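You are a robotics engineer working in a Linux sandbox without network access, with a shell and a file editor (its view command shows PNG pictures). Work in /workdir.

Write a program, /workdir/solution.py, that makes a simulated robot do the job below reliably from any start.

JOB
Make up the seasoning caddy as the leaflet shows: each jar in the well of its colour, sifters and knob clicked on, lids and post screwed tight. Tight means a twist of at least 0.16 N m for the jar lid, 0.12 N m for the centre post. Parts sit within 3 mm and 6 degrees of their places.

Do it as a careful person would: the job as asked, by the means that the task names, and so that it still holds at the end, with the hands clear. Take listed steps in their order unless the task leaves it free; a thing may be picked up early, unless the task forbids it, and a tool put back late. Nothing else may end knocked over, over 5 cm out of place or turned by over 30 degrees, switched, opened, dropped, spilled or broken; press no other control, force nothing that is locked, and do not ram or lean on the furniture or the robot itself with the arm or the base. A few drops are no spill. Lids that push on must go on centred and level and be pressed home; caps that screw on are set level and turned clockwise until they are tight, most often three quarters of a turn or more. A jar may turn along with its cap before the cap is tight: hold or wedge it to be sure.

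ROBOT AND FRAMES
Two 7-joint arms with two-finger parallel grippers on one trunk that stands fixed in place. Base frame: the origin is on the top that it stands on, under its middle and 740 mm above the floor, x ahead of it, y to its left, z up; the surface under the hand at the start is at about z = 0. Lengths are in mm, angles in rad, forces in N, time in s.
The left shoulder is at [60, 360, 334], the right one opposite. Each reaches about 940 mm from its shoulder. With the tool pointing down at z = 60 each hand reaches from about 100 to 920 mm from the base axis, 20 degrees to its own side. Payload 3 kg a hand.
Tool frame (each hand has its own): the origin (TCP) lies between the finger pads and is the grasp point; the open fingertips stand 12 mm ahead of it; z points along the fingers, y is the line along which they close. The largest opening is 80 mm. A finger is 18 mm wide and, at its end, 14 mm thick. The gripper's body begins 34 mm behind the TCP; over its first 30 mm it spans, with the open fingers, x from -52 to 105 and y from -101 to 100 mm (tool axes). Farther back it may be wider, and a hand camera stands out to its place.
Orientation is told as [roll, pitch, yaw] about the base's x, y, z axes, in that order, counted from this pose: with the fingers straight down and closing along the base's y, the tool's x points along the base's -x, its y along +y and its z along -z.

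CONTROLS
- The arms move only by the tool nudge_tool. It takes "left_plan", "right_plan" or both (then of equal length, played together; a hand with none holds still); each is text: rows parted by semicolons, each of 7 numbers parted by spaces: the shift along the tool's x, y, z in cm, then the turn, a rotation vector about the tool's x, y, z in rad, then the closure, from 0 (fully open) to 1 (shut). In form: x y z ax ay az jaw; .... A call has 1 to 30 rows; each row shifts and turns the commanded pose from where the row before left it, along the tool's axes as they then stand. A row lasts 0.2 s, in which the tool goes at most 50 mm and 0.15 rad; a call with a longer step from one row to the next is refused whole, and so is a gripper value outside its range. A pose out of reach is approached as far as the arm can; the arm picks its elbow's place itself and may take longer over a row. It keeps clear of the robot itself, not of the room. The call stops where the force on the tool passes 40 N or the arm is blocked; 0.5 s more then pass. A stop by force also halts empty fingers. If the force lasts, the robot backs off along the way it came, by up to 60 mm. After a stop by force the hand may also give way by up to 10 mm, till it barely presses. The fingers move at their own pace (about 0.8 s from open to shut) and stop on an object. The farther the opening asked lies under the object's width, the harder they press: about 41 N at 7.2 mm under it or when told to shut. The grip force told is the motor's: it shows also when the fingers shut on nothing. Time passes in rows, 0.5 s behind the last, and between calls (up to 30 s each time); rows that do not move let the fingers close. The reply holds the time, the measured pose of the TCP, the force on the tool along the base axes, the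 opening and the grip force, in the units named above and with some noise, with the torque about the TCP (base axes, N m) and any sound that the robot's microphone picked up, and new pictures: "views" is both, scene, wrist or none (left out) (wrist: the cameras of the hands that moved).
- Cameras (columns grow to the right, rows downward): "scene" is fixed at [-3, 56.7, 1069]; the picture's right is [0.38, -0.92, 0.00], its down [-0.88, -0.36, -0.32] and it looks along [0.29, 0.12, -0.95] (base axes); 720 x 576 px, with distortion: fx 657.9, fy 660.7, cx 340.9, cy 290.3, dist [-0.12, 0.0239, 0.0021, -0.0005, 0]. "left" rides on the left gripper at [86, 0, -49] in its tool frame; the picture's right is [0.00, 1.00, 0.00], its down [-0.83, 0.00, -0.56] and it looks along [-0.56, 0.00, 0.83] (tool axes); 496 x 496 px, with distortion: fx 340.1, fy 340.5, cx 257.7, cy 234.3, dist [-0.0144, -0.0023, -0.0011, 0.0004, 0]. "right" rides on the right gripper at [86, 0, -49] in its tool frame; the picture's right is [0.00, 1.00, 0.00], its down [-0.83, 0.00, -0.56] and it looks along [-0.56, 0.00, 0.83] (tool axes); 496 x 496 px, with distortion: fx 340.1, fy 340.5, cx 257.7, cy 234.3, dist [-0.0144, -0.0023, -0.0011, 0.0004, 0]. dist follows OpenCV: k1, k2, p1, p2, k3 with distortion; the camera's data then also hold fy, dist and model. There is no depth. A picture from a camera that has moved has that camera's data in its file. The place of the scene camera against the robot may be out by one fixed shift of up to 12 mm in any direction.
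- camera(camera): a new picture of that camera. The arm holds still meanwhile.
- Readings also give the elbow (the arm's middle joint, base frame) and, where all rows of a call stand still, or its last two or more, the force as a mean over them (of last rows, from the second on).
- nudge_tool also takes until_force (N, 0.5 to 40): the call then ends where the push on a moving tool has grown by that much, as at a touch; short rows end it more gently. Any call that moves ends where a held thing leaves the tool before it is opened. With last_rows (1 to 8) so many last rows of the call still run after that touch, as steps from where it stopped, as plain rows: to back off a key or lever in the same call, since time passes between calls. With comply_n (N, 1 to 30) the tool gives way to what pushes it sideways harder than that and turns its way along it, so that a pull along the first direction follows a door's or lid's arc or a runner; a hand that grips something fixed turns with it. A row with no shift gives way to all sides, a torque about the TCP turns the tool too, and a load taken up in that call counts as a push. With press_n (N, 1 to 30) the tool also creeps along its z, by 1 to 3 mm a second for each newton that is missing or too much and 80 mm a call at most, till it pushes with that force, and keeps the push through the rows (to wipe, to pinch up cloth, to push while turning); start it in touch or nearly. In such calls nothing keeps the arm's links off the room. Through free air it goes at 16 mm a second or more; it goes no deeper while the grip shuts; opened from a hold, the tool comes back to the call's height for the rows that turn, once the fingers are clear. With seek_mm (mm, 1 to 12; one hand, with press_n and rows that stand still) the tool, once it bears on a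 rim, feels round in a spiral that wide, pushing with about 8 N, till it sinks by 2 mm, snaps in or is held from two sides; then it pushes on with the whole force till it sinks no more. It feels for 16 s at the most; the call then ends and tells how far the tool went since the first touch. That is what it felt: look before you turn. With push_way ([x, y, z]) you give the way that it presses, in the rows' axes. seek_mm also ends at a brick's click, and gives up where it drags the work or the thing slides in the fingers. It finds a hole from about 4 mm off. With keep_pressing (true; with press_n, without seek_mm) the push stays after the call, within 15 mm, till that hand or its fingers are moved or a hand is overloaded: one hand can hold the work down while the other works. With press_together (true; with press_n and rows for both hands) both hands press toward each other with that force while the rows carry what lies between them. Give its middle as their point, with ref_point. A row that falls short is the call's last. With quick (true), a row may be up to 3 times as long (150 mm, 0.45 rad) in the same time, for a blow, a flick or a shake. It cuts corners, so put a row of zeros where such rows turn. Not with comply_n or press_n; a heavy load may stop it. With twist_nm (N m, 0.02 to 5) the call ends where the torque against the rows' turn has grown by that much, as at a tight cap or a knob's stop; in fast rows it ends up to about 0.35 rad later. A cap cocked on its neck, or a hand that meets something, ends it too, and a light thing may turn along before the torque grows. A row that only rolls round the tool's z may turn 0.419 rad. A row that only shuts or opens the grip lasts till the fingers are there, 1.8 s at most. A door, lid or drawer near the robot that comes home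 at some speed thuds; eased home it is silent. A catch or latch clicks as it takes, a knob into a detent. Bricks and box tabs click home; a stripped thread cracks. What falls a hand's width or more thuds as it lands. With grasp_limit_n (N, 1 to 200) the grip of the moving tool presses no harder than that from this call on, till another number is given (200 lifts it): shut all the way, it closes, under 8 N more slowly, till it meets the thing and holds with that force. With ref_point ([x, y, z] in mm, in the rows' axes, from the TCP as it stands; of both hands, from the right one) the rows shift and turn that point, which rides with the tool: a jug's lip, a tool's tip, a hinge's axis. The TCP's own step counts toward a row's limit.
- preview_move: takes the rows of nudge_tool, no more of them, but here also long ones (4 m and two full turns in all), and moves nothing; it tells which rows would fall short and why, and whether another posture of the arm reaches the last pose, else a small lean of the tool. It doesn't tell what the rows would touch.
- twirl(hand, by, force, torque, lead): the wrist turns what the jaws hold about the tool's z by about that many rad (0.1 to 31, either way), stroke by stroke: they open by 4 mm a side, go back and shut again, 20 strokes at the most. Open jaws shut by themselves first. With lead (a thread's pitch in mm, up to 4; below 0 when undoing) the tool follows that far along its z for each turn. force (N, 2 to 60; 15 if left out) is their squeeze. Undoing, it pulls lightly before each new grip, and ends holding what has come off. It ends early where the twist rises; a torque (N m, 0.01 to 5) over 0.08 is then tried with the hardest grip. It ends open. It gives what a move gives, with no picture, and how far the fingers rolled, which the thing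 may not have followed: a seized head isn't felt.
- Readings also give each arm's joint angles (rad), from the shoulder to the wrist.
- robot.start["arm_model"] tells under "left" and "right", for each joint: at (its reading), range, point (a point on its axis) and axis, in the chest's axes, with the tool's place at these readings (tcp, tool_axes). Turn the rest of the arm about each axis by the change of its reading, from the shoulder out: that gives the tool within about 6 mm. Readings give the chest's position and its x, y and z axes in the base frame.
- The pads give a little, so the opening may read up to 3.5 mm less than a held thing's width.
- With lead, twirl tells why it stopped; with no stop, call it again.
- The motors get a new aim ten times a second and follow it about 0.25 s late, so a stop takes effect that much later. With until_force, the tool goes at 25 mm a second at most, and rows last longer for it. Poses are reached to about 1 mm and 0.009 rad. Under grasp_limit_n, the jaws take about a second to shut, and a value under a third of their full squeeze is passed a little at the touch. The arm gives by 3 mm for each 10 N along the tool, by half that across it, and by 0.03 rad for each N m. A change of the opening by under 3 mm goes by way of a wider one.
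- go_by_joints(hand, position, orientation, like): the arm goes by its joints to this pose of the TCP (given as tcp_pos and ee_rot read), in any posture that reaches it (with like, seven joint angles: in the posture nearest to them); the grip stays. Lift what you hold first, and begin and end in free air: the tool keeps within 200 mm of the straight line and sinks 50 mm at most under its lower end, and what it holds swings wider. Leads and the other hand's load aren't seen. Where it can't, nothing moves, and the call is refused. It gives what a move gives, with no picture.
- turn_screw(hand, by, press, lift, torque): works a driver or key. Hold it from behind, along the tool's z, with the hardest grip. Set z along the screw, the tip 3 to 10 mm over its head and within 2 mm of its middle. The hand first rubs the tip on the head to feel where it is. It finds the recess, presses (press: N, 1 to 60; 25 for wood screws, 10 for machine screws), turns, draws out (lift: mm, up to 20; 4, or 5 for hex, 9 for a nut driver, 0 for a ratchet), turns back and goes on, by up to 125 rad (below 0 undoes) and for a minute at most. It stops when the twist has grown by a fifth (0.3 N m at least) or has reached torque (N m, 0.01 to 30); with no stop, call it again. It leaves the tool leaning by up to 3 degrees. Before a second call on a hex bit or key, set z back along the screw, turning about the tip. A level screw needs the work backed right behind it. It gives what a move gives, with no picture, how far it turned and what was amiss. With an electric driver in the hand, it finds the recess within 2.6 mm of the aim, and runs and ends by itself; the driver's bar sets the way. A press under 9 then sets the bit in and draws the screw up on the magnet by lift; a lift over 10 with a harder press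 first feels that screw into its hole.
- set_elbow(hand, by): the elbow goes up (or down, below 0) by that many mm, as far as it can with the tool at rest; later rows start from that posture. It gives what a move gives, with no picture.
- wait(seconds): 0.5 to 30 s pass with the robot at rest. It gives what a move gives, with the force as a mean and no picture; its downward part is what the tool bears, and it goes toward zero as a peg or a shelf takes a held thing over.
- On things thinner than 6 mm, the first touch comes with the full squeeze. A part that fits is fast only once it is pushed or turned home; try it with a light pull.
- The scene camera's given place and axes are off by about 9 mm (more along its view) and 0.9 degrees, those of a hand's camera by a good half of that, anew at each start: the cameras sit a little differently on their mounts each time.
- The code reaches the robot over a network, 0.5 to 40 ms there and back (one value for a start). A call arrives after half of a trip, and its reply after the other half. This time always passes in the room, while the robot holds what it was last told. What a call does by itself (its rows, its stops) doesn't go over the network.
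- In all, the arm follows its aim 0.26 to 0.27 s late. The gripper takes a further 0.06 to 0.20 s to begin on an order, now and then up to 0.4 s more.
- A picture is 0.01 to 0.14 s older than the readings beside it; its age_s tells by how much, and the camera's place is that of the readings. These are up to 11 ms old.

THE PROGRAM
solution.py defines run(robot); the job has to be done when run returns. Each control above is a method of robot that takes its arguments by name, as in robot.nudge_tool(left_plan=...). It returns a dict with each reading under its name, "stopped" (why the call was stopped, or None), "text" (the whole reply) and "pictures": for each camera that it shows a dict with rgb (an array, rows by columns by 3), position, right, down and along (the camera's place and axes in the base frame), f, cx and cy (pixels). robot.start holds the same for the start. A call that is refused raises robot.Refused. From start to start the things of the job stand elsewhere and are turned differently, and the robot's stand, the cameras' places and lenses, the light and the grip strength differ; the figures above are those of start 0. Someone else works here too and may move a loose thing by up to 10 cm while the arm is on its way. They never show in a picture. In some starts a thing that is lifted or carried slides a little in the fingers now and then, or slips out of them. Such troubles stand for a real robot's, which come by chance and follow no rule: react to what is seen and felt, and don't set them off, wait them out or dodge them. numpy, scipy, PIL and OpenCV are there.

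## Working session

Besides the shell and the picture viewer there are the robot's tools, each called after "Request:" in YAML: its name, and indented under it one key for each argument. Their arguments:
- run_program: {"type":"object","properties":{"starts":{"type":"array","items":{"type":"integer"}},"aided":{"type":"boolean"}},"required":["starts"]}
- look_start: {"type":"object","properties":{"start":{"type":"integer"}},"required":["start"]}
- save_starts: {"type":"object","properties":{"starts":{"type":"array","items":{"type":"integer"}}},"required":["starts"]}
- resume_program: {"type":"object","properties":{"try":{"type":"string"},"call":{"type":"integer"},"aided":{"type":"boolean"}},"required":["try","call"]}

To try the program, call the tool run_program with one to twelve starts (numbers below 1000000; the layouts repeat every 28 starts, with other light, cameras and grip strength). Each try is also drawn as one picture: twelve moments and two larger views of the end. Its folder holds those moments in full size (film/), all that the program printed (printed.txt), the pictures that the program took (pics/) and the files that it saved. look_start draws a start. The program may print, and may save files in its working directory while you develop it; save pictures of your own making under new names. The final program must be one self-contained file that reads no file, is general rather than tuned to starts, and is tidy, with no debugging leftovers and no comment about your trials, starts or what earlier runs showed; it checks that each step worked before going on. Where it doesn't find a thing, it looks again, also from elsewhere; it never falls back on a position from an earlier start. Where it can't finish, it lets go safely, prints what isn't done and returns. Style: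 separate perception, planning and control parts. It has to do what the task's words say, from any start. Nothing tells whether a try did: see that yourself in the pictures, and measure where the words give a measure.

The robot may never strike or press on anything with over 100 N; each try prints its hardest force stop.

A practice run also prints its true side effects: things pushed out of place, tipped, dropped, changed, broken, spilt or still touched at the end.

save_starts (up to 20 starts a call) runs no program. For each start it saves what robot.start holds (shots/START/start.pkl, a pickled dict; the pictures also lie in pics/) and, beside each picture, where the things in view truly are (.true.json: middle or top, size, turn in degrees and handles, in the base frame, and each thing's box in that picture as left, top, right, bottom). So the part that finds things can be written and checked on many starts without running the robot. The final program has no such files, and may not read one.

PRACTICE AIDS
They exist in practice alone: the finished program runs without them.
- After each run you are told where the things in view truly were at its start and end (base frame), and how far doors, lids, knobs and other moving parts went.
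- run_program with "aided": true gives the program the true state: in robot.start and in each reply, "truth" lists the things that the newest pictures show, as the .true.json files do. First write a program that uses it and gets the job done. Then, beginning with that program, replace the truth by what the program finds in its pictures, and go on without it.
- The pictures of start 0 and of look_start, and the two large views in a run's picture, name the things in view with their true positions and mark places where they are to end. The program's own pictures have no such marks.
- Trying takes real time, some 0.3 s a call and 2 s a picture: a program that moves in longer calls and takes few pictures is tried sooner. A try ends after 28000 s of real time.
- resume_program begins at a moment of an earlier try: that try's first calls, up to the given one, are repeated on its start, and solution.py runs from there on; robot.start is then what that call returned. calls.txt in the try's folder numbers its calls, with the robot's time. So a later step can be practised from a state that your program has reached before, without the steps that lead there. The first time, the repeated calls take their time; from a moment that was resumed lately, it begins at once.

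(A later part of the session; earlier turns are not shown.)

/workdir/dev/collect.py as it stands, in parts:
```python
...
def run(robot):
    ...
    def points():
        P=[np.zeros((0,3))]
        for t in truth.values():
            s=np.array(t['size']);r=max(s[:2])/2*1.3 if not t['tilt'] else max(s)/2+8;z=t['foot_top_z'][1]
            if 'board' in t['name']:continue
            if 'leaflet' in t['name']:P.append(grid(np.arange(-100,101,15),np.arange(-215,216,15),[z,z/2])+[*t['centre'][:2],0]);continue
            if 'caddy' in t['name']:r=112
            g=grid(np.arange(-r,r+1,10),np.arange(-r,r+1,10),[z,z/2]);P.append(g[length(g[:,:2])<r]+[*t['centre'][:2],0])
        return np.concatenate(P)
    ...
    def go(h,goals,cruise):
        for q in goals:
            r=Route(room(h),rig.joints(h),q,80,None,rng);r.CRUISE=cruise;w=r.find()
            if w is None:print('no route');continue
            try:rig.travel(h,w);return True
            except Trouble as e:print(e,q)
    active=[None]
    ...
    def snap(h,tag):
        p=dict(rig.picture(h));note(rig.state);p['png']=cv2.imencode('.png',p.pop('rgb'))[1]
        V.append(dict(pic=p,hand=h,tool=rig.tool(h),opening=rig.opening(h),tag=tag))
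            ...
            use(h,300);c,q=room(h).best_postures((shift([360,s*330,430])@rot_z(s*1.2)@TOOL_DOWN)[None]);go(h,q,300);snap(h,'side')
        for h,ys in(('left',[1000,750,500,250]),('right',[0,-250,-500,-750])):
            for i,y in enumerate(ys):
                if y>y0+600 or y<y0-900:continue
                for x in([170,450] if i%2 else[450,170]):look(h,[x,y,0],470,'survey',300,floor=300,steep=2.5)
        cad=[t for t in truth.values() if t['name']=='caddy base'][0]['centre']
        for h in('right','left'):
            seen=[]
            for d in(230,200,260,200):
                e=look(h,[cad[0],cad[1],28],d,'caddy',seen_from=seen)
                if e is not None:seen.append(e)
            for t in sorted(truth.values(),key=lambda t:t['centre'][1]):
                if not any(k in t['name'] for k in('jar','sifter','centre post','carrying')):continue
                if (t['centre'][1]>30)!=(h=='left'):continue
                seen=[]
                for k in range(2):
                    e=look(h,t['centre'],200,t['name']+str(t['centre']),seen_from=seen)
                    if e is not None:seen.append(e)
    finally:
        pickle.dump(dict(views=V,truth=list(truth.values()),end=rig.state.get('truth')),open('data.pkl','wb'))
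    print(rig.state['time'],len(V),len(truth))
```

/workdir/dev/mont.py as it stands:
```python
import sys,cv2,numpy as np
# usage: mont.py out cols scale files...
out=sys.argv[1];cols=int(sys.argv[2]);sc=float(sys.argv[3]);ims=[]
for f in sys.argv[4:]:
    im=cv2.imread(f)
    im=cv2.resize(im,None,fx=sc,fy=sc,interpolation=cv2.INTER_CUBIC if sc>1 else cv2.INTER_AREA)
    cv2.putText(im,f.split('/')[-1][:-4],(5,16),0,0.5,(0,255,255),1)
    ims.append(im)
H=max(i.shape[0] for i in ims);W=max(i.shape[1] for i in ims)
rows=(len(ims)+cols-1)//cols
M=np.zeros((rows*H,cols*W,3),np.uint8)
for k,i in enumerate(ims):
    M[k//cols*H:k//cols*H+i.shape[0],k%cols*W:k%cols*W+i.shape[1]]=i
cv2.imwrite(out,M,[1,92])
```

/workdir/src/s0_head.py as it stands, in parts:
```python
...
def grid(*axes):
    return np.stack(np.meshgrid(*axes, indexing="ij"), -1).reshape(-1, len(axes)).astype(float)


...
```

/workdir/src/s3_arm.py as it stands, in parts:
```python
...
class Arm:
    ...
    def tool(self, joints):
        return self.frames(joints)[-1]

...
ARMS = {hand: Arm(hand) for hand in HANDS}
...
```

View /workdir/runs/011_start6/film.png

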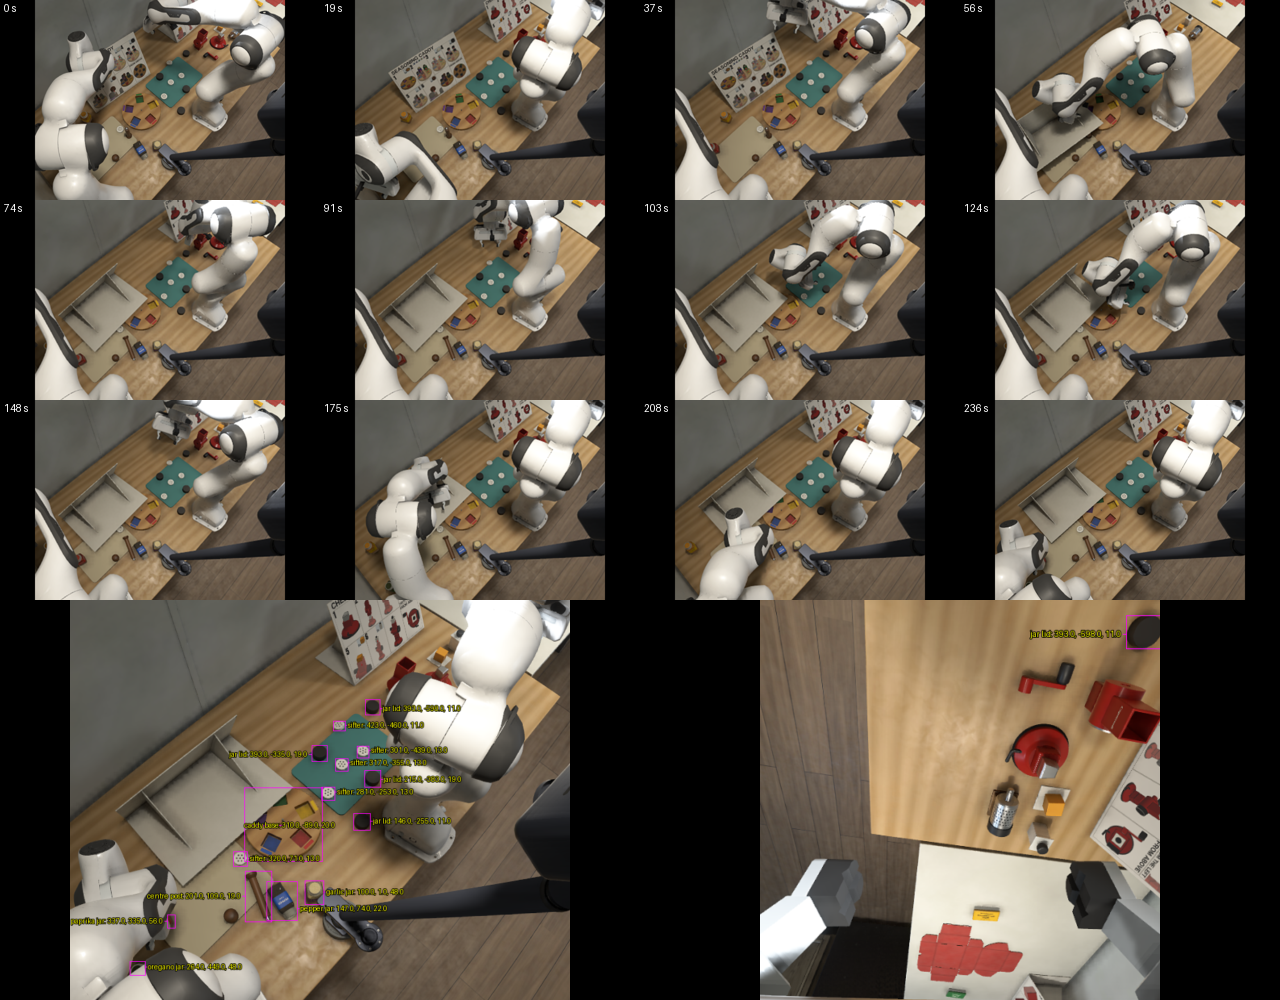

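```bash
cd /workdir; cat > dev/lib.py <<'E'
import sys,glob,pickle,os,time,json
_src=''.join(open(f).read() for f in sorted(glob.glob('/workdir/src/s*.py')))
open('/tmp/sol_mod.py','w').write(_src)
exec(compile(_src,'/tmp/sol_mod.py','exec'))
np.set_printoptions(precision=2,suppress=True,linewidth=170)
def load(path):
    d=pickle.load(open(path,'rb'))
    for v in d['views']:
        p=v['pic']
        if 'png' in p:p['rgb']=cv2.imdecode(p.pop('png'),1)
    return d
def sheet(ims,out,cols=4,sc=1.0,labels=None):
    ims=[cv2.resize(np.ascontiguousarray(i[...,::-1]),None,fx=sc,fy=sc,interpolation=cv2.INTER_AREA if sc<1 else cv2.INTER_CUBIC) for i in ims]
    H=max(i.shape[0] for i in ims);W=max(i.shape[1] for i in ims);rows=(len(ims)+cols-1)//cols
    M=np.zeros((rows*H,cols*W,3),np.uint8)
    for k,i in enumerate(ims):
        if labels:cv2.putText(i,str(labels[k]),(4,14),0,0.45,(0,255,255),1)
        M[k//cols*H:k//cols*H+i.shape[0],k%cols*W:k%cols*W+i.shape[1]]=i
    cv2.imwrite(out,M,[1,90])
E
python3 -c "
from dev.lib import *
print(ARMS['right'].tool(np.array([0.96,0.98,-0.04,1.2,-0.1,2.16,-0.13])))
for q in ([0.438,0.489,-0.01,2.13,1.087,1.2,0.49],[0.516,0.6,0.01,1.9,0.49,1.2,0.315]):print(ARMS['left'].tool(np.array(q))[:3,3])
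d=load('runs/011_start0/data.pkl')
V=d['views'];print([v['tag'] for v in V])
sheet([v['pic']['rgb'] for v in V[:20]],'dev/m.jpg',5,0.75,[f'{i} '+v['tag'] for i,v in enumerate(V)])
"
```

```text
[[ -0.18  -0.86  -0.47 385.14]
 [ -0.31   0.5   -0.81  34.52]
 [  0.93   0.01  -0.36 134.09]
 [  0.     0.     0.     1.  ]]
[453.86  24.15 108.53]
[473.73  31.56  79.56]
['start', 'start', 'side', 'side', 'survey', 'survey', 'survey', 'survey', 'survey', 'survey', 'survey', 'survey', 'survey', 'survey', 'survey', 'survey', 'caddy', 'caddy', 'caddy', 'caddy', 'jar lid[324.0, -155.0, 16.0]', 'jar lid[324.0, -155.0, 16.0]', 'jar lid[121.0, -141.0, 11.0]', 'jar lid[121.0, -141.0, 11.0]', 'jar lid[343.0, -48.0, 19.0]', 'jar lid[343.0, -48.0, 19.0]', 'jar lid[233.0, -23.0, 19.0]', 'jar lid[233.0, -23.0, 19.0]', 'caddy', 'caddy', 'caddy', 'caddy', 'jar lid[233.0, 57.0, 19.0]', 'jar lid[233.0, 57.0, 19.0]', 'sifter[539.0, 69.0, 5.0]', 'sifter[539.0, 69.0, 5.0]', 'sifter[346.0, 69.0, 13.0]', 'sifter[346.0, 69.0, 13.0]', 'sifter[133.0, 93.0, 5.0]', 'sifter[133.0, 93.0, 5.0]', 'sifter[262.0, 124.0, 13.0]', 'sifter[262.0, 124.0, 13.0]', 'sifter[393.0, 137.0, 13.0]', 'sifter[393.0, 137.0, 13.0]', 'centre post[309.0, 463.0, 77.0]', 'centre post[309.0, 463.0, 77.0]', 'pepper jar[252.0, 595.0, 56.0]', 'pepper jar[252.0, 595.0, 56.0]', 'oregano jar[477.0, 597.0, 22.0]', 'oregano jar[477.0, 597.0, 22.0]', 'garlic jar[495.0, 680.0, 48.0]', 'garlic jar[495.0, 680.0, 48.0]', 'turmeric jar[384.0, 731.0, 56.0]', 'turmeric jar[384.0, 731.0, 56.0]', 'paprika jar[142.0, 751.0, 28.0]', 'paprika jar[142.0, 751.0, 28.0]']
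```

View /workdir/dev/m.jpg

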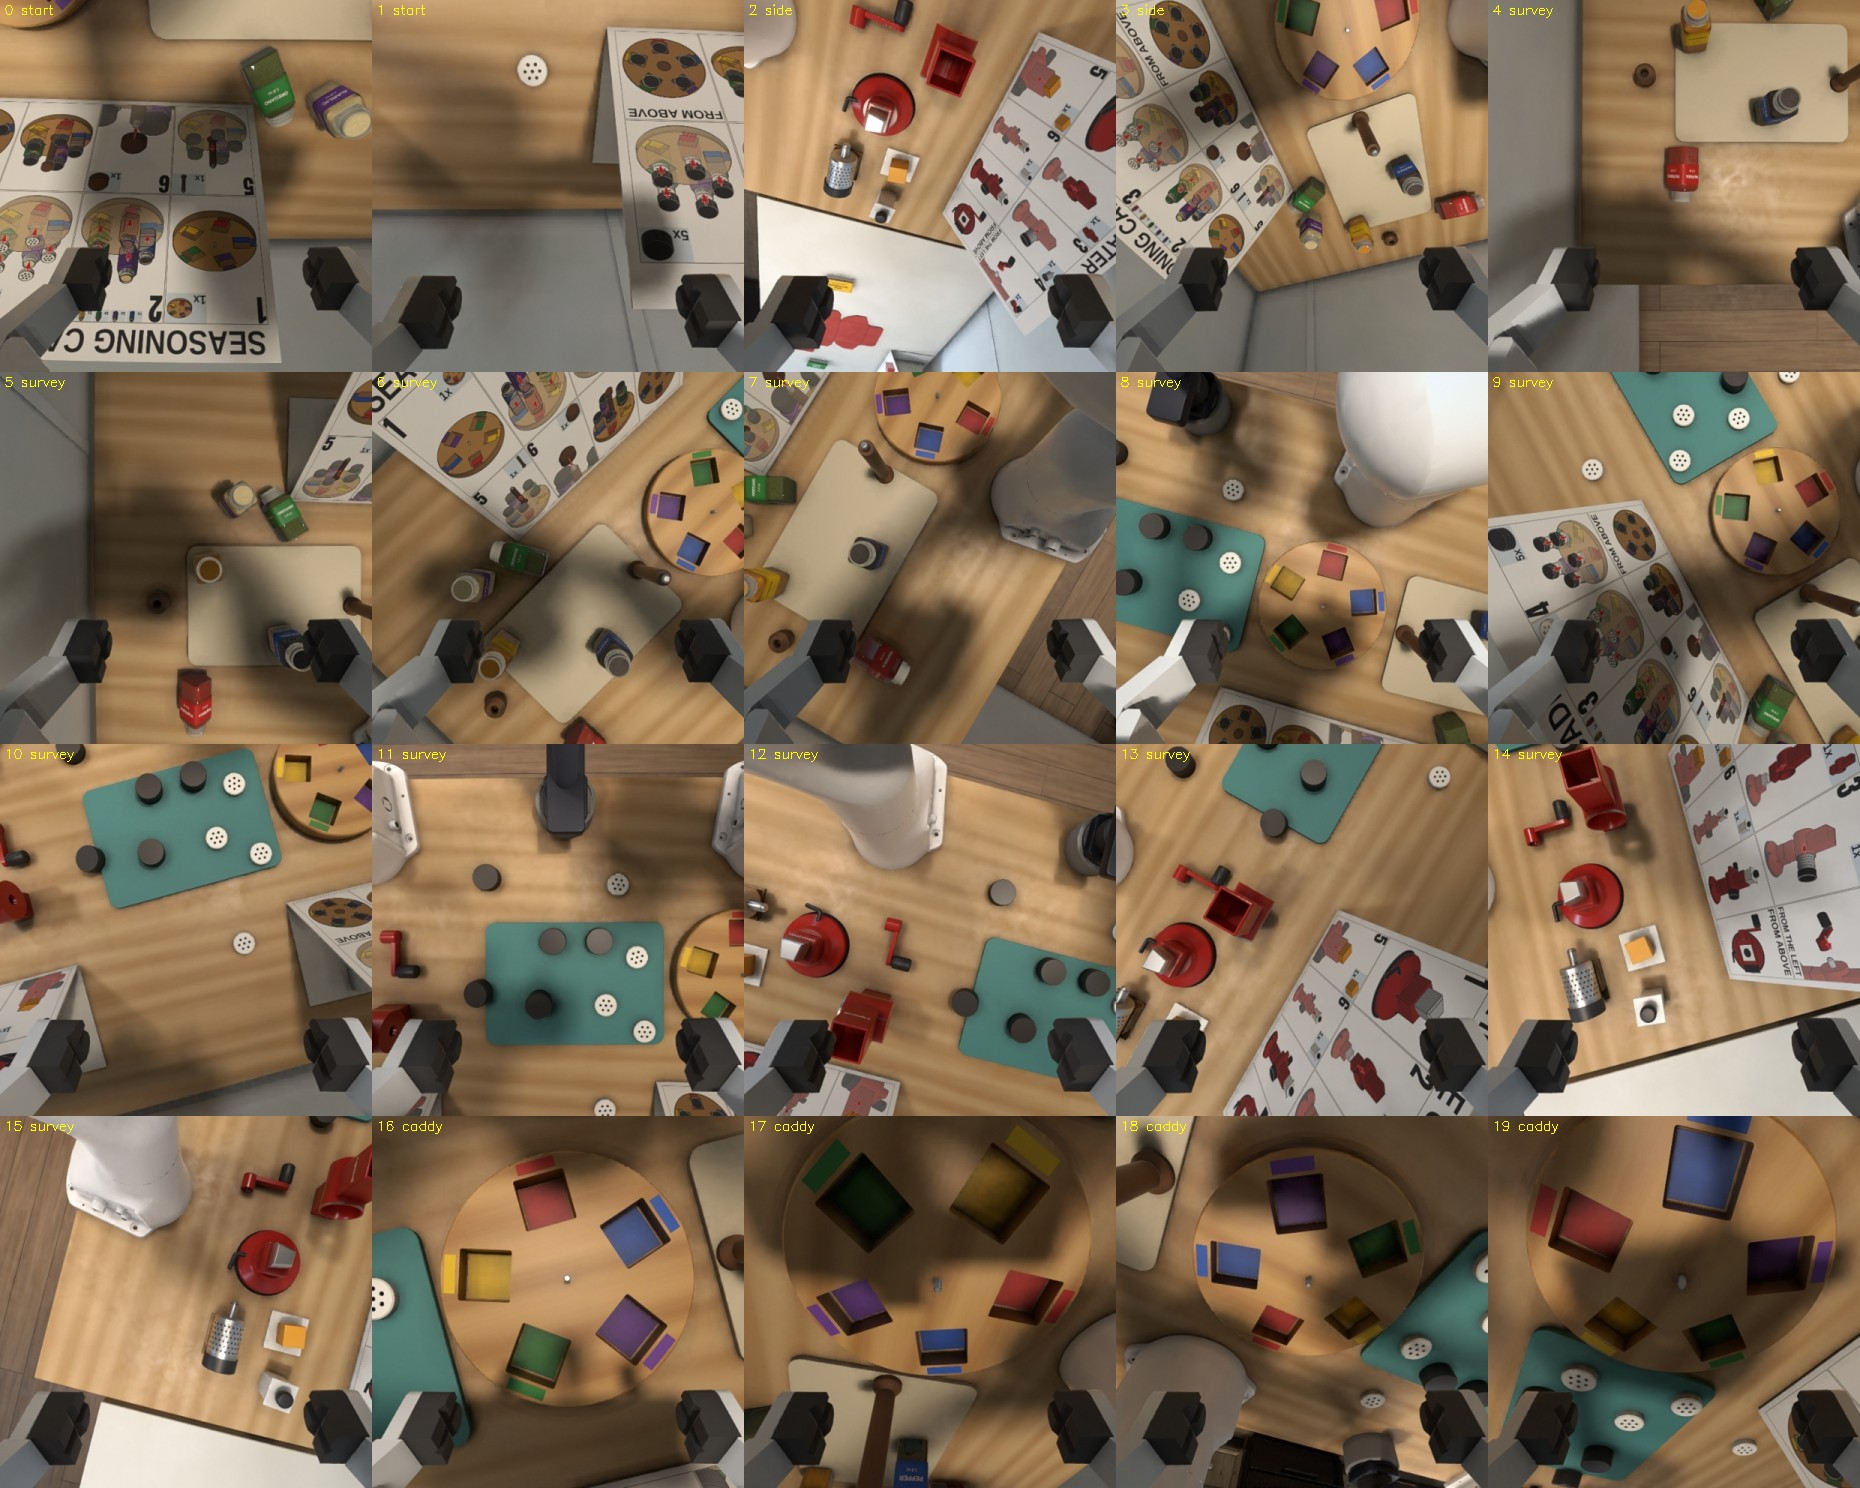

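```bash
cd /workdir; python3 -c "
import json,glob,numpy as np
for s in range(28):
    T={}
    for f in glob.glob(f'shots/{s}/pics/*.true.json'):
        j=json.load(open(f));j=j if isinstance(j,list) else j.get('things',j)
        for t in j:T[(t['name'],tuple(t['centre']))]=t
    cad=[t for t in T.values() if t['name']=='caddy base']
    print(s,cad[0]['centre'][:2] if cad else None,[(t['name'][:8],t['centre'][:2],t['yaw']) for t in T.values() if 'leaflet' in t['name']],[(t['name'][:7],t['tilt']) for t in T.values() if t['tilt'] and 'leaflet' not in t['name']])
" | sed "s/\.0//g; s/'//g" | cut -c1-220
```

```text
0 [292, 302] [] [(oregano, 90), (jar lid, 14)]
1 [310, 510] [] [(sifter, 16), (jar lid, 13)]
2 [310, 210] [] []
3 [310, 410] [] [(oregano, 90), (jar lid, 13), (sifter, 22), (jar lid, 15)]
4 [260, 460] [] [(sifter, 21)]
5 [292, 308] [] [(oregano, 90), (sifter, 21)]
6 [310, -90] [] [(pepper , 90), (sifter, 21)]
7 [295, 503] [] [(jar lid, 20)]
8 [304, 106] [] [(turmeri, 90), (carryin, 24)]
9 [310, 210] [] []
10 [275, 411] [(seasonin, [596, 479], -90)] [(paprika, 90), (oregano, 90)]
11 [320, -91] [] [(turmeri, 90), (sifter, 20), (jar lid, 13)]
12 [329, 228] [] []
13 [310, -40] [] [(oregano, 15), (pepper , 90), (jar lid, 12)]
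14 [315, 309] [] [(paprika, 90)]
15 [320, 408] [] [(turmeri, 90), (sifter, 20)]
16 [318, 312] [] []
17 [313, 208] [] []
18 [335, 418] [] [(paprika, 90), (oregano, 11), (jar lid, 17), (sifter, 18), (jar lid, 17)]
19 [310, 10] [] [(oregano, 90), (jar lid, 19)]
20 [328, -81] [] [(jar lid, 14)]
21 [310, 510] [] [(sifter, 15), (sifter, 15)]
22 [284, 412] [(seasonin, [578, 434], -97)] []
23 [310, 210] [] [(sifter, 20)]
24 [310, 210] [] [(paprika, 90), (turmeri, 11), (sifter, 17)]
25 [275, 206] [] [(jar lid, 19)]
26 [310, 110] [] [(paprika, 90), (jar lid, 16)]
27 [338, 204] [] [(oregano, 90), (garlic , 90)]
```

```bash
cd /workdir; python3 - <<'E'
s=open('dev/collect.py').read()
s=s.replace("P=[np.zeros((0,3))]\n","""P=[grid(np.arange(470,700,15),np.arange(y0-190,y0+310,15),[120,200,275]),grid(np.arange(450,700,15),np.arange(y0-1150,y0-600,15),[120,200,275]),grid(np.arange(100,450,15),np.arange(y0-1150,y0-620,15),[60,120])]
        P[0][:,2]=np.minimum(P[0][:,2],10+(P[0][:,0]-470)*2.2)
""")
s=s.replace("if 'leaflet' in t['name']:P.append(grid(np.arange(-100,101,15),np.arange(-215,216,15),[z,z/2])+[*t['centre'][:2],0]);continue","if 'leaflet' in t['name']:continue")
s=s.replace("for d in(230,200,260,200):","for d in(230,200,260):")
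s=s.replace("p['png']=cv2.imencode('.png',p.pop('rgb'))[1]","p['png']=cv2.imencode('.png',p.pop('rgb'))[1]")
s=s.replace("    print(rig.state['time']","    print('done',rig.state['time']")
s=s.replace("except Trouble as e:print(e,q)","except Trouble as e:print(str(e)[:70],q.round(2))")
open('dev/collect.py','w').write(s)
E
cat src/s0_head.py src/s3_arm.py src/s4_look.py src/s5_rig.py dev/collect.py > solution.py
```

```text
(no output)
```

Request:
run_program:
  starts: [3,8,11,13,18,21,22,27]
  aided: true

```text
start 3: the program ran to its end; ended at 176 s after 147 calls; force stops 0; side effects: none; picture: runs/012_start3/film.png
truly, at the start (base frame, mm): caddy base middle [310.0, 410.0, 20.0], turned -90.0 degrees; paprika jar middle [128.0, 682.0, 48.0], turned 179.0 degrees; turmeric jar middle [416.0, 828.0, 56.0], turned -161.0 degrees; oregano jar middle [475.0, 763.0, 22.0], turned 97.0 degrees; garlic jar middle [145.0, 589.0, 48.0], turned 56.0 degrees; pepper jar middle [318.0, 703.0, 56.0], turned -55.0 degrees; sifter middle [226.0, 186.0, 13.0], turned 35.0 degrees; jar lid middle [286.0, -98.0, 11.0], turned 58.0 degrees; sifter middle [105.0, 237.0, 5.0], turned 60.0 degrees; jar lid middle [432.0, 131.0, 15.0], turned -174.0 degrees; sifter middle [142.0, 40.0, 5.0], turned 148.0 degrees; jar lid middle [351.0, -7.0, 19.0], turned -111.0 degrees; sifter middle [421.0, 35.0, 12.0], turned 26.0 degrees; jar lid middle [121.0, 124.0, 11.0], turned -25.0 degrees; sifter middle [246.0, 75.0, 13.0], turned -66.0 degrees; jar lid middle [211.0, -38.0, 16.0], turned 175.0 degrees
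truly, at the end (base frame, mm): caddy base middle [310.0, 410.0, 20.0], turned -90.0 degrees; paprika jar middle [128.0, 682.0, 48.0], turned 179.0 degrees; turmeric jar middle [416.0, 828.0, 56.0], turned -161.0 degrees; oregano jar middle [475.0, 763.0, 22.0], turned 97.0 degrees; garlic jar middle [145.0, 589.0, 48.0], turned 56.0 degrees; pepper jar middle [318.0, 703.0, 56.0], turned -55.0 degrees; jar lid middle [286.0, -98.0, 11.0], turned 58.0 degrees; jar lid middle [432.0, 131.0, 15.0], turned -174.0 degrees; jar lid middle [351.0, -7.0, 19.0], turned -111.0 degrees; sifter middle [421.0, 35.0, 12.0], turned 26.0 degrees; sifter middle [246.0, 75.0, 13.0], turned -66.0 degrees; jar lid middle [211.0, -38.0, 16.0], turned 175.0 degrees; centre post middle [126.0, 748.0, 69.0], turned -73.0 degrees; carrying knob middle [307.0, 592.0, 23.0], turned -32.0 degrees; beige cutting board middle [310.0, 705.0, 4.0], turned -90.0 degrees
no look right [170, -250, 0] survey
done 175.6 51 16

start 8: the program ran to its end; ended at 194 s after 156 calls; force stops 0; side effects: none; picture: runs/012_start8/film.png
truly, at the start (base frame, mm): caddy base middle [304.0, 106.0, 20.0], turned -90.0 degrees; paprika jar middle [309.0, 267.0, 56.0], turned 166.0 degrees; turmeric jar middle [213.0, 625.0, 22.0], turned -91.0 degrees; garlic jar middle [250.0, 346.0, 56.0], turned 105.0 degrees; pepper jar middle [168.0, 249.0, 48.0], turned 32.0 degrees; sifter middle [219.0, -382.0, 5.0], turned 154.0 degrees; jar lid middle [380.0, -166.0, 19.0], turned -107.0 degrees; sifter middle [412.0, -261.0, 13.0], turned 50.0 degrees; jar lid middle [399.0, -331.0, 19.0], turned -100.0 degrees; sifter middle [409.0, -44.0, 13.0], turned -81.0 degrees; jar lid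 middle [322.0, -292.0, 19.0], turned -64.0 degrees; sifter middle [466.0, -158.0, 5.0], turned 160.0 degrees; jar lid middle [222.0, -225.0, 19.0], turned -133.0 degrees; sifter middle [139.0, -145.0, 5.0], turned 12.0 degrees; centre post middle [415.0, 517.0, 77.0], turned -108.0 degrees; carrying knob middle [429.0, 311.0, 19.0], turned 90.0 degrees
truly, at the end (base frame, mm): turmeric jar middle [213.0, 625.0, 22.0], turned -91.0 degrees; sifter middle [412.0, -261.0, 13.0], turned 50.0 degrees; jar lid middle [399.0, -331.0, 19.0], turned -100.0 degrees; jar lid middle [322.0, -292.0, 19.0], turned -64.0 degrees; beige cutting board middle [310.0, 405.0, 4.0], turned -90.0 degrees
no look right [170, -750, 0] survey
no look right [450, -750, 0] survey
go_by_joints was refused: it found no way there; nothing moved [ 1.11  0.39 -0.13  2.1  -0.44  1.1  -0.57]
done 193.8 54 18

start 11: the program ran to its end; ended at 200 s after 149 calls; force stops 0; side effects: none; picture: runs/012_start11/film.png
truly, at the start (base frame, mm): caddy base middle [320.0, -91.0, 20.0], turned -87.0 degrees; paprika jar middle [110.0, 6.0, 48.0], turned -55.0 degrees; turmeric jar middle [201.0, 422.0, 22.0], turned 18.0 degrees; oregano jar middle [356.0, 213.0, 56.0], turned -96.0 degrees; garlic jar middle [333.0, 420.0, 48.0], turned -178.0 degrees; pepper jar middle [400.0, 77.0, 56.0], turned 55.0 degrees; sifter middle [397.0, -360.0, 13.0], turned -110.0 degrees; jar lid middle [310.0, -325.0, 19.0], turned 109.0 degrees; sifter middle [147.0, -121.0, 5.0], turned -67.0 degrees; sifter middle [548.0, -334.0, 5.0], turned -52.0 degrees; jar lid middle [404.0, -440.0, 19.0], turned 156.0 degrees; jar lid middle [121.0, -235.0, 11.0], turned -49.0 degrees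; sifter middle [423.0, -255.0, 11.0], turned -98.0 degrees; jar lid middle [369.0, -558.0, 15.0], turned 139.0 degrees; centre post middle [60.0, 235.0, 69.0], turned 72.0 degrees; carrying knob middle [360.0, 318.0, 23.0], turned 164.0 degrees
truly, at the end (base frame, mm): caddy base middle [320.0, -91.0, 20.0], turned -87.0 degrees; paprika jar middle [110.0, 6.0, 48.0], turned -55.0 degrees; turmeric jar middle [201.0, 422.0, 22.0], turned 18.0 degrees; oregano jar middle [356.0, 213.0, 56.0], turned -96.0 degrees; garlic jar middle [333.0, 420.0, 48.0], turned -178.0 degrees; pepper jar middle [400.0, 77.0, 56.0], turned 55.0 degrees; sifter middle [397.0, -360.0, 13.0], turned -110.0 degrees; jar lid middle [310.0, -325.0, 19.0], turned 109.0 degrees; sifter middle [147.0, -121.0, 5.0], turned -67.0 degrees; sifter middle [548.0, -334.0, 5.0], turned -52.0 degrees; jar lid middle [404.0, -440.0, 19.0], turned 156.0 degrees; sifter middle [169.0, -587.0, 5.0], turned -54.0 degrees; jar lid middle [121.0, -235.0, 11.0], turned -49.0 degrees; sifter middle [423.0, -255.0, 11.0], turned -98.0 degrees; jar lid middle [369.0, -558.0, 15.0], turned 139.0 degrees; carrying knob middle [360.0, 318.0, 23.0], turned 164.0 degrees
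no look right [170, -750, 0] survey
no route
no route
no route
go_by_joints was refused: it found no way there; nothing moved [ 0.86  0.08 -0.65  2.86  0.46  1.41  0.05]
done 199.9 55 18

start 13: the program ran to its end; ended at 177 s after 141 calls; force stops 3, the hardest at 40 N; side effects: none; picture: runs/012_start13/film.png
truly, at the start (base frame, mm): caddy base middle [310.0, -40.0, 20.0], turned -90.0 degrees; paprika jar middle [76.0, 96.0, 48.0], turned 171.0 degrees; turmeric jar middle [295.0, 408.0, 56.0], turned -67.0 degrees; oregano jar middle [173.0, 269.0, 52.0], turned -25.0 degrees; garlic jar middle [386.0, 230.0, 56.0], turned -169.0 degrees; pepper jar middle [481.0, 340.0, 22.0], turned -19.0 degrees; sifter middle [95.0, -122.0, 5.0], turned 80.0 degrees; jar lid middle [107.0, -50.0, 11.0], turned -77.0 degrees; sifter middle [387.0, -226.0, 13.0], turned 136.0 degrees; jar lid middle [518.0, -341.0, 11.0], turned 56.0 degrees; sifter middle [367.0, -460.0, 13.0], turned -59.0 degrees; jar lid middle [278.0, -320.0, 19.0], turned 29.0 degrees; sifter middle [351.0, -390.0, 13.0], turned 137.0 degrees; jar lid middle [186.0, -409.0, 15.0], turned -2.0 degrees; sifter middle [201.0, -536.0, 5.0], turned 82.0 degrees; jar lid middle [377.0, -534.0, 11.0], turned -142.0 degrees
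truly, at the end (base frame, mm): caddy base middle [310.0, -40.0, 20.0], turned -90.0 degrees; paprika jar middle [76.0, 96.0, 48.0], turned 171.0 degrees; turmeric jar middle [295.0, 408.0, 56.0], turned -67.0 degrees; oregano jar middle [173.0, 269.0, 52.0], turned -25.0 degrees; garlic jar middle [386.0, 230.0, 56.0], turned -169.0 degrees; pepper jar middle [481.0, 340.0, 22.0], turned -19.0 degrees; sifter middle [95.0, -122.0, 5.0], turned 80.0 degrees; jar lid middle [107.0, -50.0, 11.0], turned -77.0 degrees; jar lid middle [550.0, -394.0, 11.0], turned 43.0 degrees; sifter middle [366.0, -459.0, 13.0], turned -59.0 degrees; jar lid middle [277.0, -320.0, 19.0], turned 30.0 degrees; sifter middle [350.0, -390.0, 13.0], turned 137.0 degrees; jar lid middle [185.0, -409.0, 15.0], turned -3.0 degrees; jar lid middle [377.0, -534.0, 11.0], turned -142.0 degrees; centre post middle [323.0, 260.0, 77.0], turned -145.0 degrees; carrying knob middle [365.0, 117.0, 23.0], turned -139.0 degrees
no look left [170, 250, 0] survey
no look right [170, -750, 0] survey
no look right [450, -750, 0] survey
the right arm did not arrive: stopped (right hand): the force on the t [ 0.01  0.53 -0.06  1.86  0.15  1.35  0.14]
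the right arm did not arrive: stopped (right hand): the force on the t [-0.18  0.49  0.09  1.93  0.21  1.28  0.32]
the left arm did not arrive: stopped (left hand): the force on the too [ 0.92  0.55  0.01  2.06 -0.6   1.64 -0.3 ]
done 177.1 49 17

start 18: the program ran to its end; ended at 233 s after 158 calls; force stops 0; side effects: none; picture: runs/012_start18/film.png
truly, at the start (base frame, mm): caddy base middle [335.0, 418.0, 20.0], turned -89.0 degrees; paprika jar middle [490.0, 834.0, 22.0], turned -3.0 degrees; turmeric jar middle [267.0, 962.0, 48.0], turned -145.0 degrees; oregano jar middle [210.0, 888.0, 52.0], turned -45.0 degrees; garlic jar middle [109.0, 646.0, 48.0], turned 62.0 degrees; pepper jar middle [382.0, 588.0, 56.0], turned -99.0 degrees; sifter middle [270.0, 222.0, 13.0], turned 138.0 degrees; jar lid middle [140.0, 219.0, 11.0], turned -105.0 degrees; jar lid middle [208.0, -102.0, 11.0], turned 159.0 degrees; sifter middle [492.0, 138.0, 5.0], turned 75.0 degrees; jar lid middle [194.0, 31.0, 17.0], turned 85.0 degrees; sifter middle [426.0, 215.0, 10.0], turned 9.0 degrees; jar lid middle [404.0, -38.0, 17.0], turned 130.0 degrees; sifter middle [318.0, 115.0, 13.0], turned -61.0 degrees; jar lid middle [349.0, 41.0, 19.0], turned -21.0 degrees; centre post middle [300.0, 637.0, 77.0], turned -1.0 degrees
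truly, at the end (base frame, mm): caddy base middle [335.0, 418.0, 20.0], turned -89.0 degrees; turmeric jar middle [267.0, 962.0, 48.0], turned -145.0 degrees; oregano jar middle [210.0, 888.0, 52.0], turned -45.0 degrees; garlic jar middle [109.0, 646.0, 48.0], turned 62.0 degrees; pepper jar middle [382.0, 588.0, 56.0], turned -99.0 degrees; sifter middle [270.0, 222.0, 13.0], turned 138.0 degrees; jar lid middle [140.0, 219.0, 11.0], turned -105.0 degrees; jar lid middle [208.0, -102.0, 11.0], turned 159.0 degrees; sifter middle [492.0, 138.0, 5.0], turned 75.0 degrees; jar lid middle [194.0, 31.0, 17.0], turned 85.0 degrees; sifter middle [426.0, 215.0, 10.0], turned 9.0 degrees; jar lid middle [404.0, -38.0, 17.0], turned 130.0 degrees; sifter middle [318.0, 115.0, 13.0], turned -61.0 degrees; jar lid middle [349.0, 41.0, 19.0], turned -21.0 degrees; centre post middle [300.0, 637.0, 77.0], turned -1.0 degrees; beige cutting board middle [310.0, 705.0, 4.0], turned -90.0 degrees
no look right [450, -250, 0] survey
no route
done 233.3 53 23

start 21: the program ran to its end; ended at 181 s after 155 calls; force stops 0; side effects: none; picture: runs/012_start21/film.png
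truly, at the start (base frame, mm): caddy base middle [310.0, 510.0, 20.0], turned -90.0 degrees; paprika jar middle [72.0, 521.0, 48.0], turned 69.0 degrees; turmeric jar middle [240.0, 933.0, 56.0], turned 121.0 degrees; oregano jar middle [139.0, 796.0, 48.0], turned 131.0 degrees; garlic jar middle [290.0, 854.0, 56.0], turned 87.0 degrees; pepper jar middle [398.0, 842.0, 56.0], turned -155.0 degrees; sifter middle [430.0, 288.0, 9.0], turned -155.0 degrees; jar lid middle [155.0, 249.0, 11.0], turned -152.0 degrees; sifter middle [373.0, 45.0, 9.0], turned -154.0 degrees; jar lid middle [267.0, 169.0, 19.0], turned 163.0 degrees; sifter middle [148.0, 544.0, 5.0], turned 153.0 degrees; jar lid middle [150.0, -27.0, 11.0], turned -12.0 degrees; sifter middle [260.0, -2.0, 5.0], turned 18.0 degrees; jar lid middle [244.0, 248.0, 19.0], turned 111.0 degrees; sifter middle [142.0, 172.0, 5.0], turned -144.0 degrees; jar lid middle [355.0, 137.0, 19.0], turned -106.0 degrees
truly, at the end (base frame, mm): caddy base middle [310.0, 510.0, 20.0], turned -90.0 degrees; turmeric jar middle [240.0, 933.0, 56.0], turned 121.0 degrees; oregano jar middle [139.0, 796.0, 48.0], turned 131.0 degrees; garlic jar middle [290.0, 854.0, 56.0], turned 87.0 degrees; pepper jar middle [398.0, 842.0, 56.0], turned -155.0 degrees; sifter middle [430.0, 288.0, 9.0], turned -155.0 degrees; jar lid middle [155.0, 249.0, 11.0], turned -152.0 degrees; sifter middle [373.0, 45.0, 9.0], turned -154.0 degrees; jar lid middle [267.0, 169.0, 19.0], turned 163.0 degrees; jar lid middle [150.0, -27.0, 11.0], turned -12.0 degrees; sifter middle [260.0, -2.0, 5.0], turned 18.0 degrees; jar lid middle [244.0, 248.0, 19.0], turned 111.0 degrees; sifter middle [142.0, 172.0, 5.0], turned -144.0 degrees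; jar lid middle [355.0, 137.0, 19.0], turned -106.0 degrees; carrying knob middle [373.0, 973.0, 18.0], turned -156.0 degrees; beige cutting board middle [314.0, 798.0, 4.0], turned -90.0 degrees
no look right [170, -250, 0] survey
no look right [450, -250, 0] survey
done 180.7 54 24

start 22: the program ran to its end; ended at 222 s after 172 calls; force stops 0; side effects: none; picture: runs/012_start22/film.png
truly, at the start (base frame, mm): caddy base middle [284.0, 412.0, 20.0], turned 91.0 degrees; oregano jar middle [340.0, 667.0, 56.0], turned 157.0 degrees; pepper jar middle [371.0, 767.0, 56.0], turned 115.0 degrees; sifter middle [212.0, 248.0, 13.0], turned -119.0 degrees; jar lid middle [94.0, 55.0, 11.0], turned 16.0 degrees; sifter middle [478.0, 10.0, 5.0], turned 76.0 degrees; jar lid middle [94.0, 166.0, 11.0], turned 40.0 degrees; sifter middle [405.0, 235.0, 13.0], turned 41.0 degrees; jar lid middle [376.0, 96.0, 19.0], turned -59.0 degrees; sifter middle [253.0, 87.0, 13.0], turned -15.0 degrees; jar lid middle [293.0, -92.0, 11.0], turned 101.0 degrees; sifter middle [232.0, 7.0, 13.0], turned -118.0 degrees; jar lid middle [242.0, 159.0, 19.0], turned 0.0 degrees; carrying knob middle [338.0, 606.0, 23.0], turned -93.0 degrees; teal cutting board middle [310.0, 115.0, 4.0], turned -90.0 degrees; seasoning caddy leaflet middle [578.0, 434.0, 133.0], turned -97.0 degrees
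truly, at the end (base frame, mm): caddy base middle [284.0, 412.0, 20.0], turned 91.0 degrees; paprika jar middle [133.0, 703.0, 48.0], turned -43.0 degrees; oregano jar middle [340.0, 667.0, 56.0], turned 157.0 degrees; garlic jar middle [290.0, 758.0, 56.0], turned -123.0 degrees; pepper jar middle [371.0, 767.0, 56.0], turned 115.0 degrees; sifter middle [212.0, 248.0, 13.0], turned -119.0 degrees; jar lid middle [94.0, 55.0, 11.0], turned 16.0 degrees; sifter middle [478.0, 10.0, 5.0], turned 76.0 degrees; jar lid middle [94.0, 166.0, 11.0], turned 40.0 degrees; sifter middle [405.0, 235.0, 13.0], turned 41.0 degrees; jar lid middle [376.0, 96.0, 19.0], turned -59.0 degrees; sifter middle [253.0, 87.0, 13.0], turned -15.0 degrees; jar lid middle [293.0, -92.0, 11.0], turned 101.0 degrees; sifter middle [232.0, 7.0, 13.0], turned -118.0 degrees; jar lid middle [242.0, 159.0, 19.0], turned 0.0 degrees; centre post middle [228.0, 773.0, 77.0], turned 94.0 degrees
no look right [170, -250, 0] survey
done 222.1 55 24

start 27: the program ran to its end; ended at 197 s after 146 calls; force stops 2, the hardest at 51 N; side effects: none; picture: runs/012_start27/film.png
truly, at the start (base frame, mm): caddy base middle [338.0, 204.0, 20.0], turned -89.0 degrees; paprika jar middle [259.0, 528.0, 56.0], turned 137.0 degrees; turmeric jar middle [255.0, 390.0, 56.0], turned 179.0 degrees; oregano jar middle [463.0, 488.0, 22.0], turned -9.0 degrees; garlic jar middle [143.0, 630.0, 22.0], turned -67.0 degrees; pepper jar middle [259.0, 748.0, 48.0], turned -124.0 degrees; sifter middle [372.0, -192.0, 13.0], turned 160.0 degrees; jar lid middle [120.0, 161.0, 11.0], turned 160.0 degrees; sifter middle [140.0, 20.0, 5.0], turned -18.0 degrees; jar lid middle [323.0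, -285.0, 11.0], turned -63.0 degrees; sifter middle [205.0, -138.0, 13.0], turned -24.0 degrees; jar lid middle [546.0, -48.0, 11.0], turned -77.0 degrees; sifter middle [220.0, -42.0, 13.0], turned -118.0 degrees; jar lid middle [276.0, -206.0, 19.0], turned -155.0 degrees; sifter middle [334.0, 12.0, 13.0], turned 39.0 degrees; jar lid middle [201.0, -297.0, 11.0], turned -91.0 degrees
truly, at the end (base frame, mm): caddy base middle [338.0, 204.0, 20.0], turned -89.0 degrees; paprika jar middle [259.0, 528.0, 56.0], turned 137.0 degrees; garlic jar middle [143.0, 630.0, 22.0], turned -67.0 degrees; pepper jar middle [259.0, 748.0, 48.0], turned -124.0 degrees; sifter middle [372.0, -192.0, 13.0], turned 160.0 degrees; jar lid middle [120.0, 161.0, 11.0], turned 160.0 degrees; sifter middle [140.0, 20.0, 5.0], turned -18.0 degrees; jar lid middle [323.0, -285.0, 11.0], turned -63.0 degrees; sifter middle [205.0, -138.0, 13.0], turned -24.0 degrees; jar lid middle [546.0, -48.0, 11.0], turned -77.0 degrees; sifter middle [220.0, -42.0, 13.0], turned -118.0 degrees; jar lid middle [276.0, -206.0, 19.0], turned -155.0 degrees; sifter middle [334.0, 12.0, 13.0], turned 39.0 degrees; jar lid middle [201.0, -297.0, 11.0], turned -91.0 degrees; centre post middle [326.0, 752.0, 14.0], turned 158.0 degrees; carrying knob middle [362.0, 596.0, 23.0], turned -124.0 degrees
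no look right [450, -500, 0] survey
the right arm did not arrive: stopped (right hand): the force on the t [ 0.24  0.17 -0.07  2.63  0.15  1.24  0.05]
the right arm did not arrive: stopped (right hand): the force on the t [0.14 0.18 0.18 2.61 0.02 1.25 0.05]
no route
done 197.3 51 17
```

```bash
cd /workdir; python3 -c "
from dev.lib import *
for h,q in (('right',[0.01,0.53,-0.06,1.86,0.15,1.35,0.14]),('right',[-0.18,0.49,0.09,1.93,0.21,1.28,0.32]),('left',[0.92,0.55,0.01,2.06,-0.6,1.64,-0.3]),('right',[0.24,0.17,-0.07,2.63,0.15,1.24,0.05]),('right',[0.14,0.18,0.18,2.61,0.02,1.25,0.05])):
    T=ARMS[h].tool(np.array(q));print(h,T[:3,3],T[:3,2])
"; ls runs/012_start13 runs/012_start13/pics | head -20; grep -n -i "stop" runs/012_start13/calls.txt runs/012_start27/calls.txt; python3 dev/mont.py dev/m.jpg 2 0.75 runs/012_start13/film.png runs/012_start27/film.png
```

```text
right [ 571.59 -360.51  121.19] [-0.55  0.14 -0.82]
right [ 567.25 -365.9   123.09] [-0.49  0.29 -0.83]
left [387.2  121.12 118.19] [ 0.    0.93 -0.36]
right [ 288.65 -297.97   99.98] [-0.78  0.   -0.62]
right [ 285.6  -274.54  101.18] [-0.75 -0.21 -0.62]
runs/012_start13:
calls.txt
data.pkl
film
film.png
pics
printed.txt
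solution.py

runs/012_start13/pics:
000_left.json
000_left.png
000_right.json
000_right.png
000_scene.json
000_scene.png
003_right.json
003_right.png
008_left.json
008_left.png
```

View /workdir/dev/m.jpg

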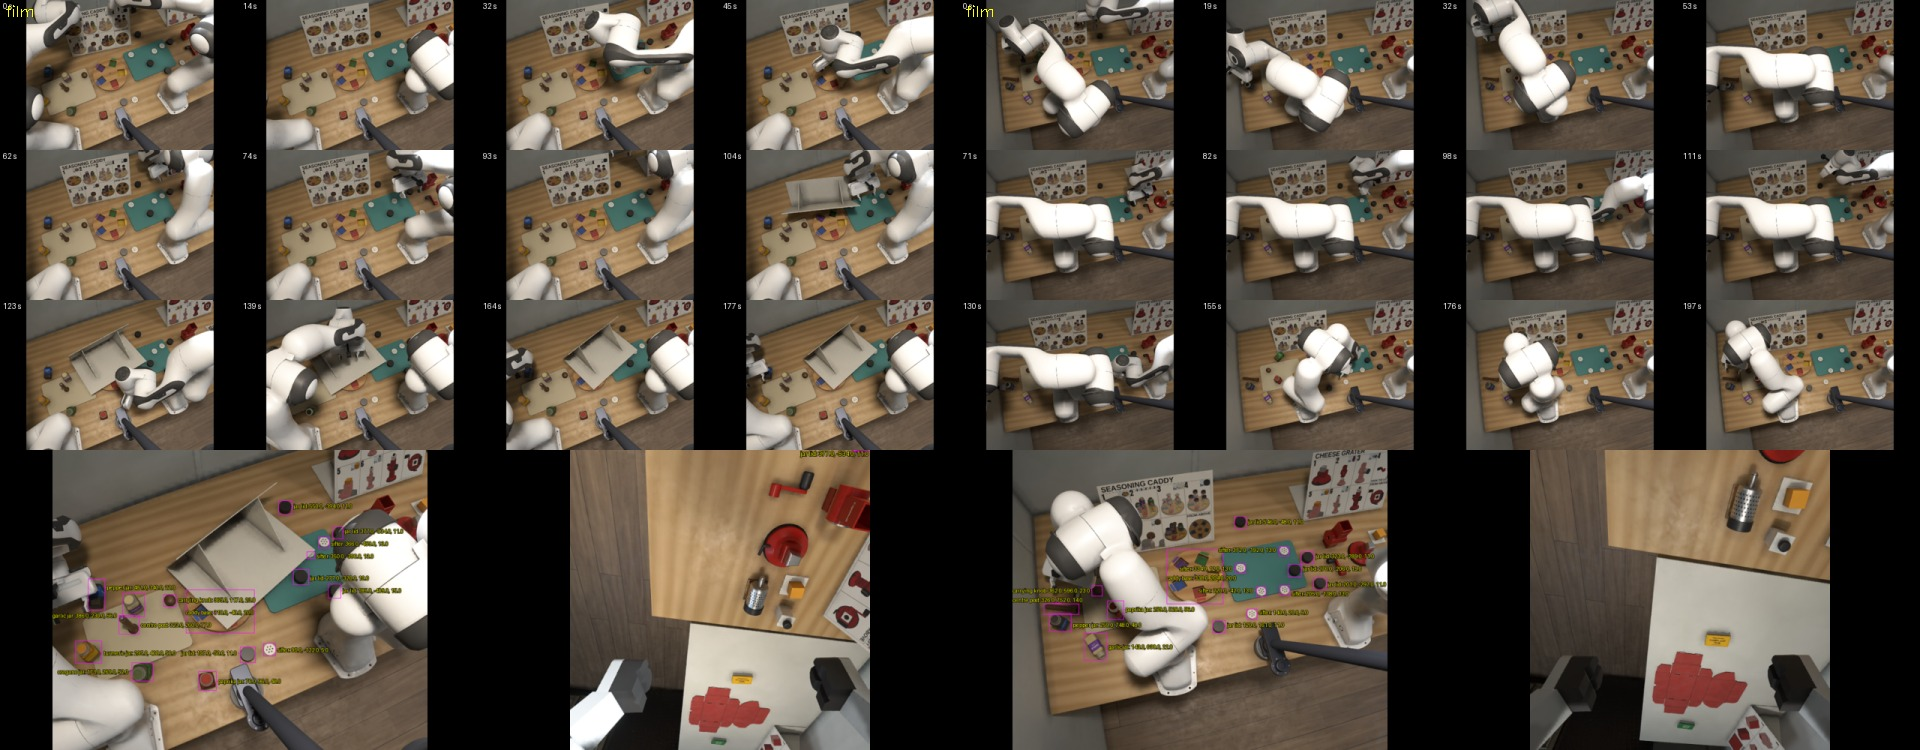

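```bash
cd /workdir; python3 -c "
from dev.lib import *
ims=[];lab=[]
for s,r in ((0,'011'),(8,'012'),(27,'012'),(18,'012'),(22,'012')):
    d=load(f'runs/{r}_start{s}/data.pkl')
    seen={}
    for i,v in enumerate(d['views']):
        k=v['tag'].split('[')[0]
        if k in('start','side','survey','caddy'):continue
        seen[k]=seen.get(k,0)+1
        if seen[k]>(2 if ('post' in k or 'knob' in k) else 1) :continue
        im=v['pic']['rgb'];h=110 if 'post' in k or 'jar' in k and 'lid' not in k else 62
        ims.append(cv2.resize(im[214-h:214+h,258-h:258+h],(220,220),interpolation=cv2.INTER_CUBIC));lab.append(f'{s}:{i} {k}')
sheet(ims,'dev/m.jpg',8,1,lab);print(len(ims))
"
```

```text
47
```

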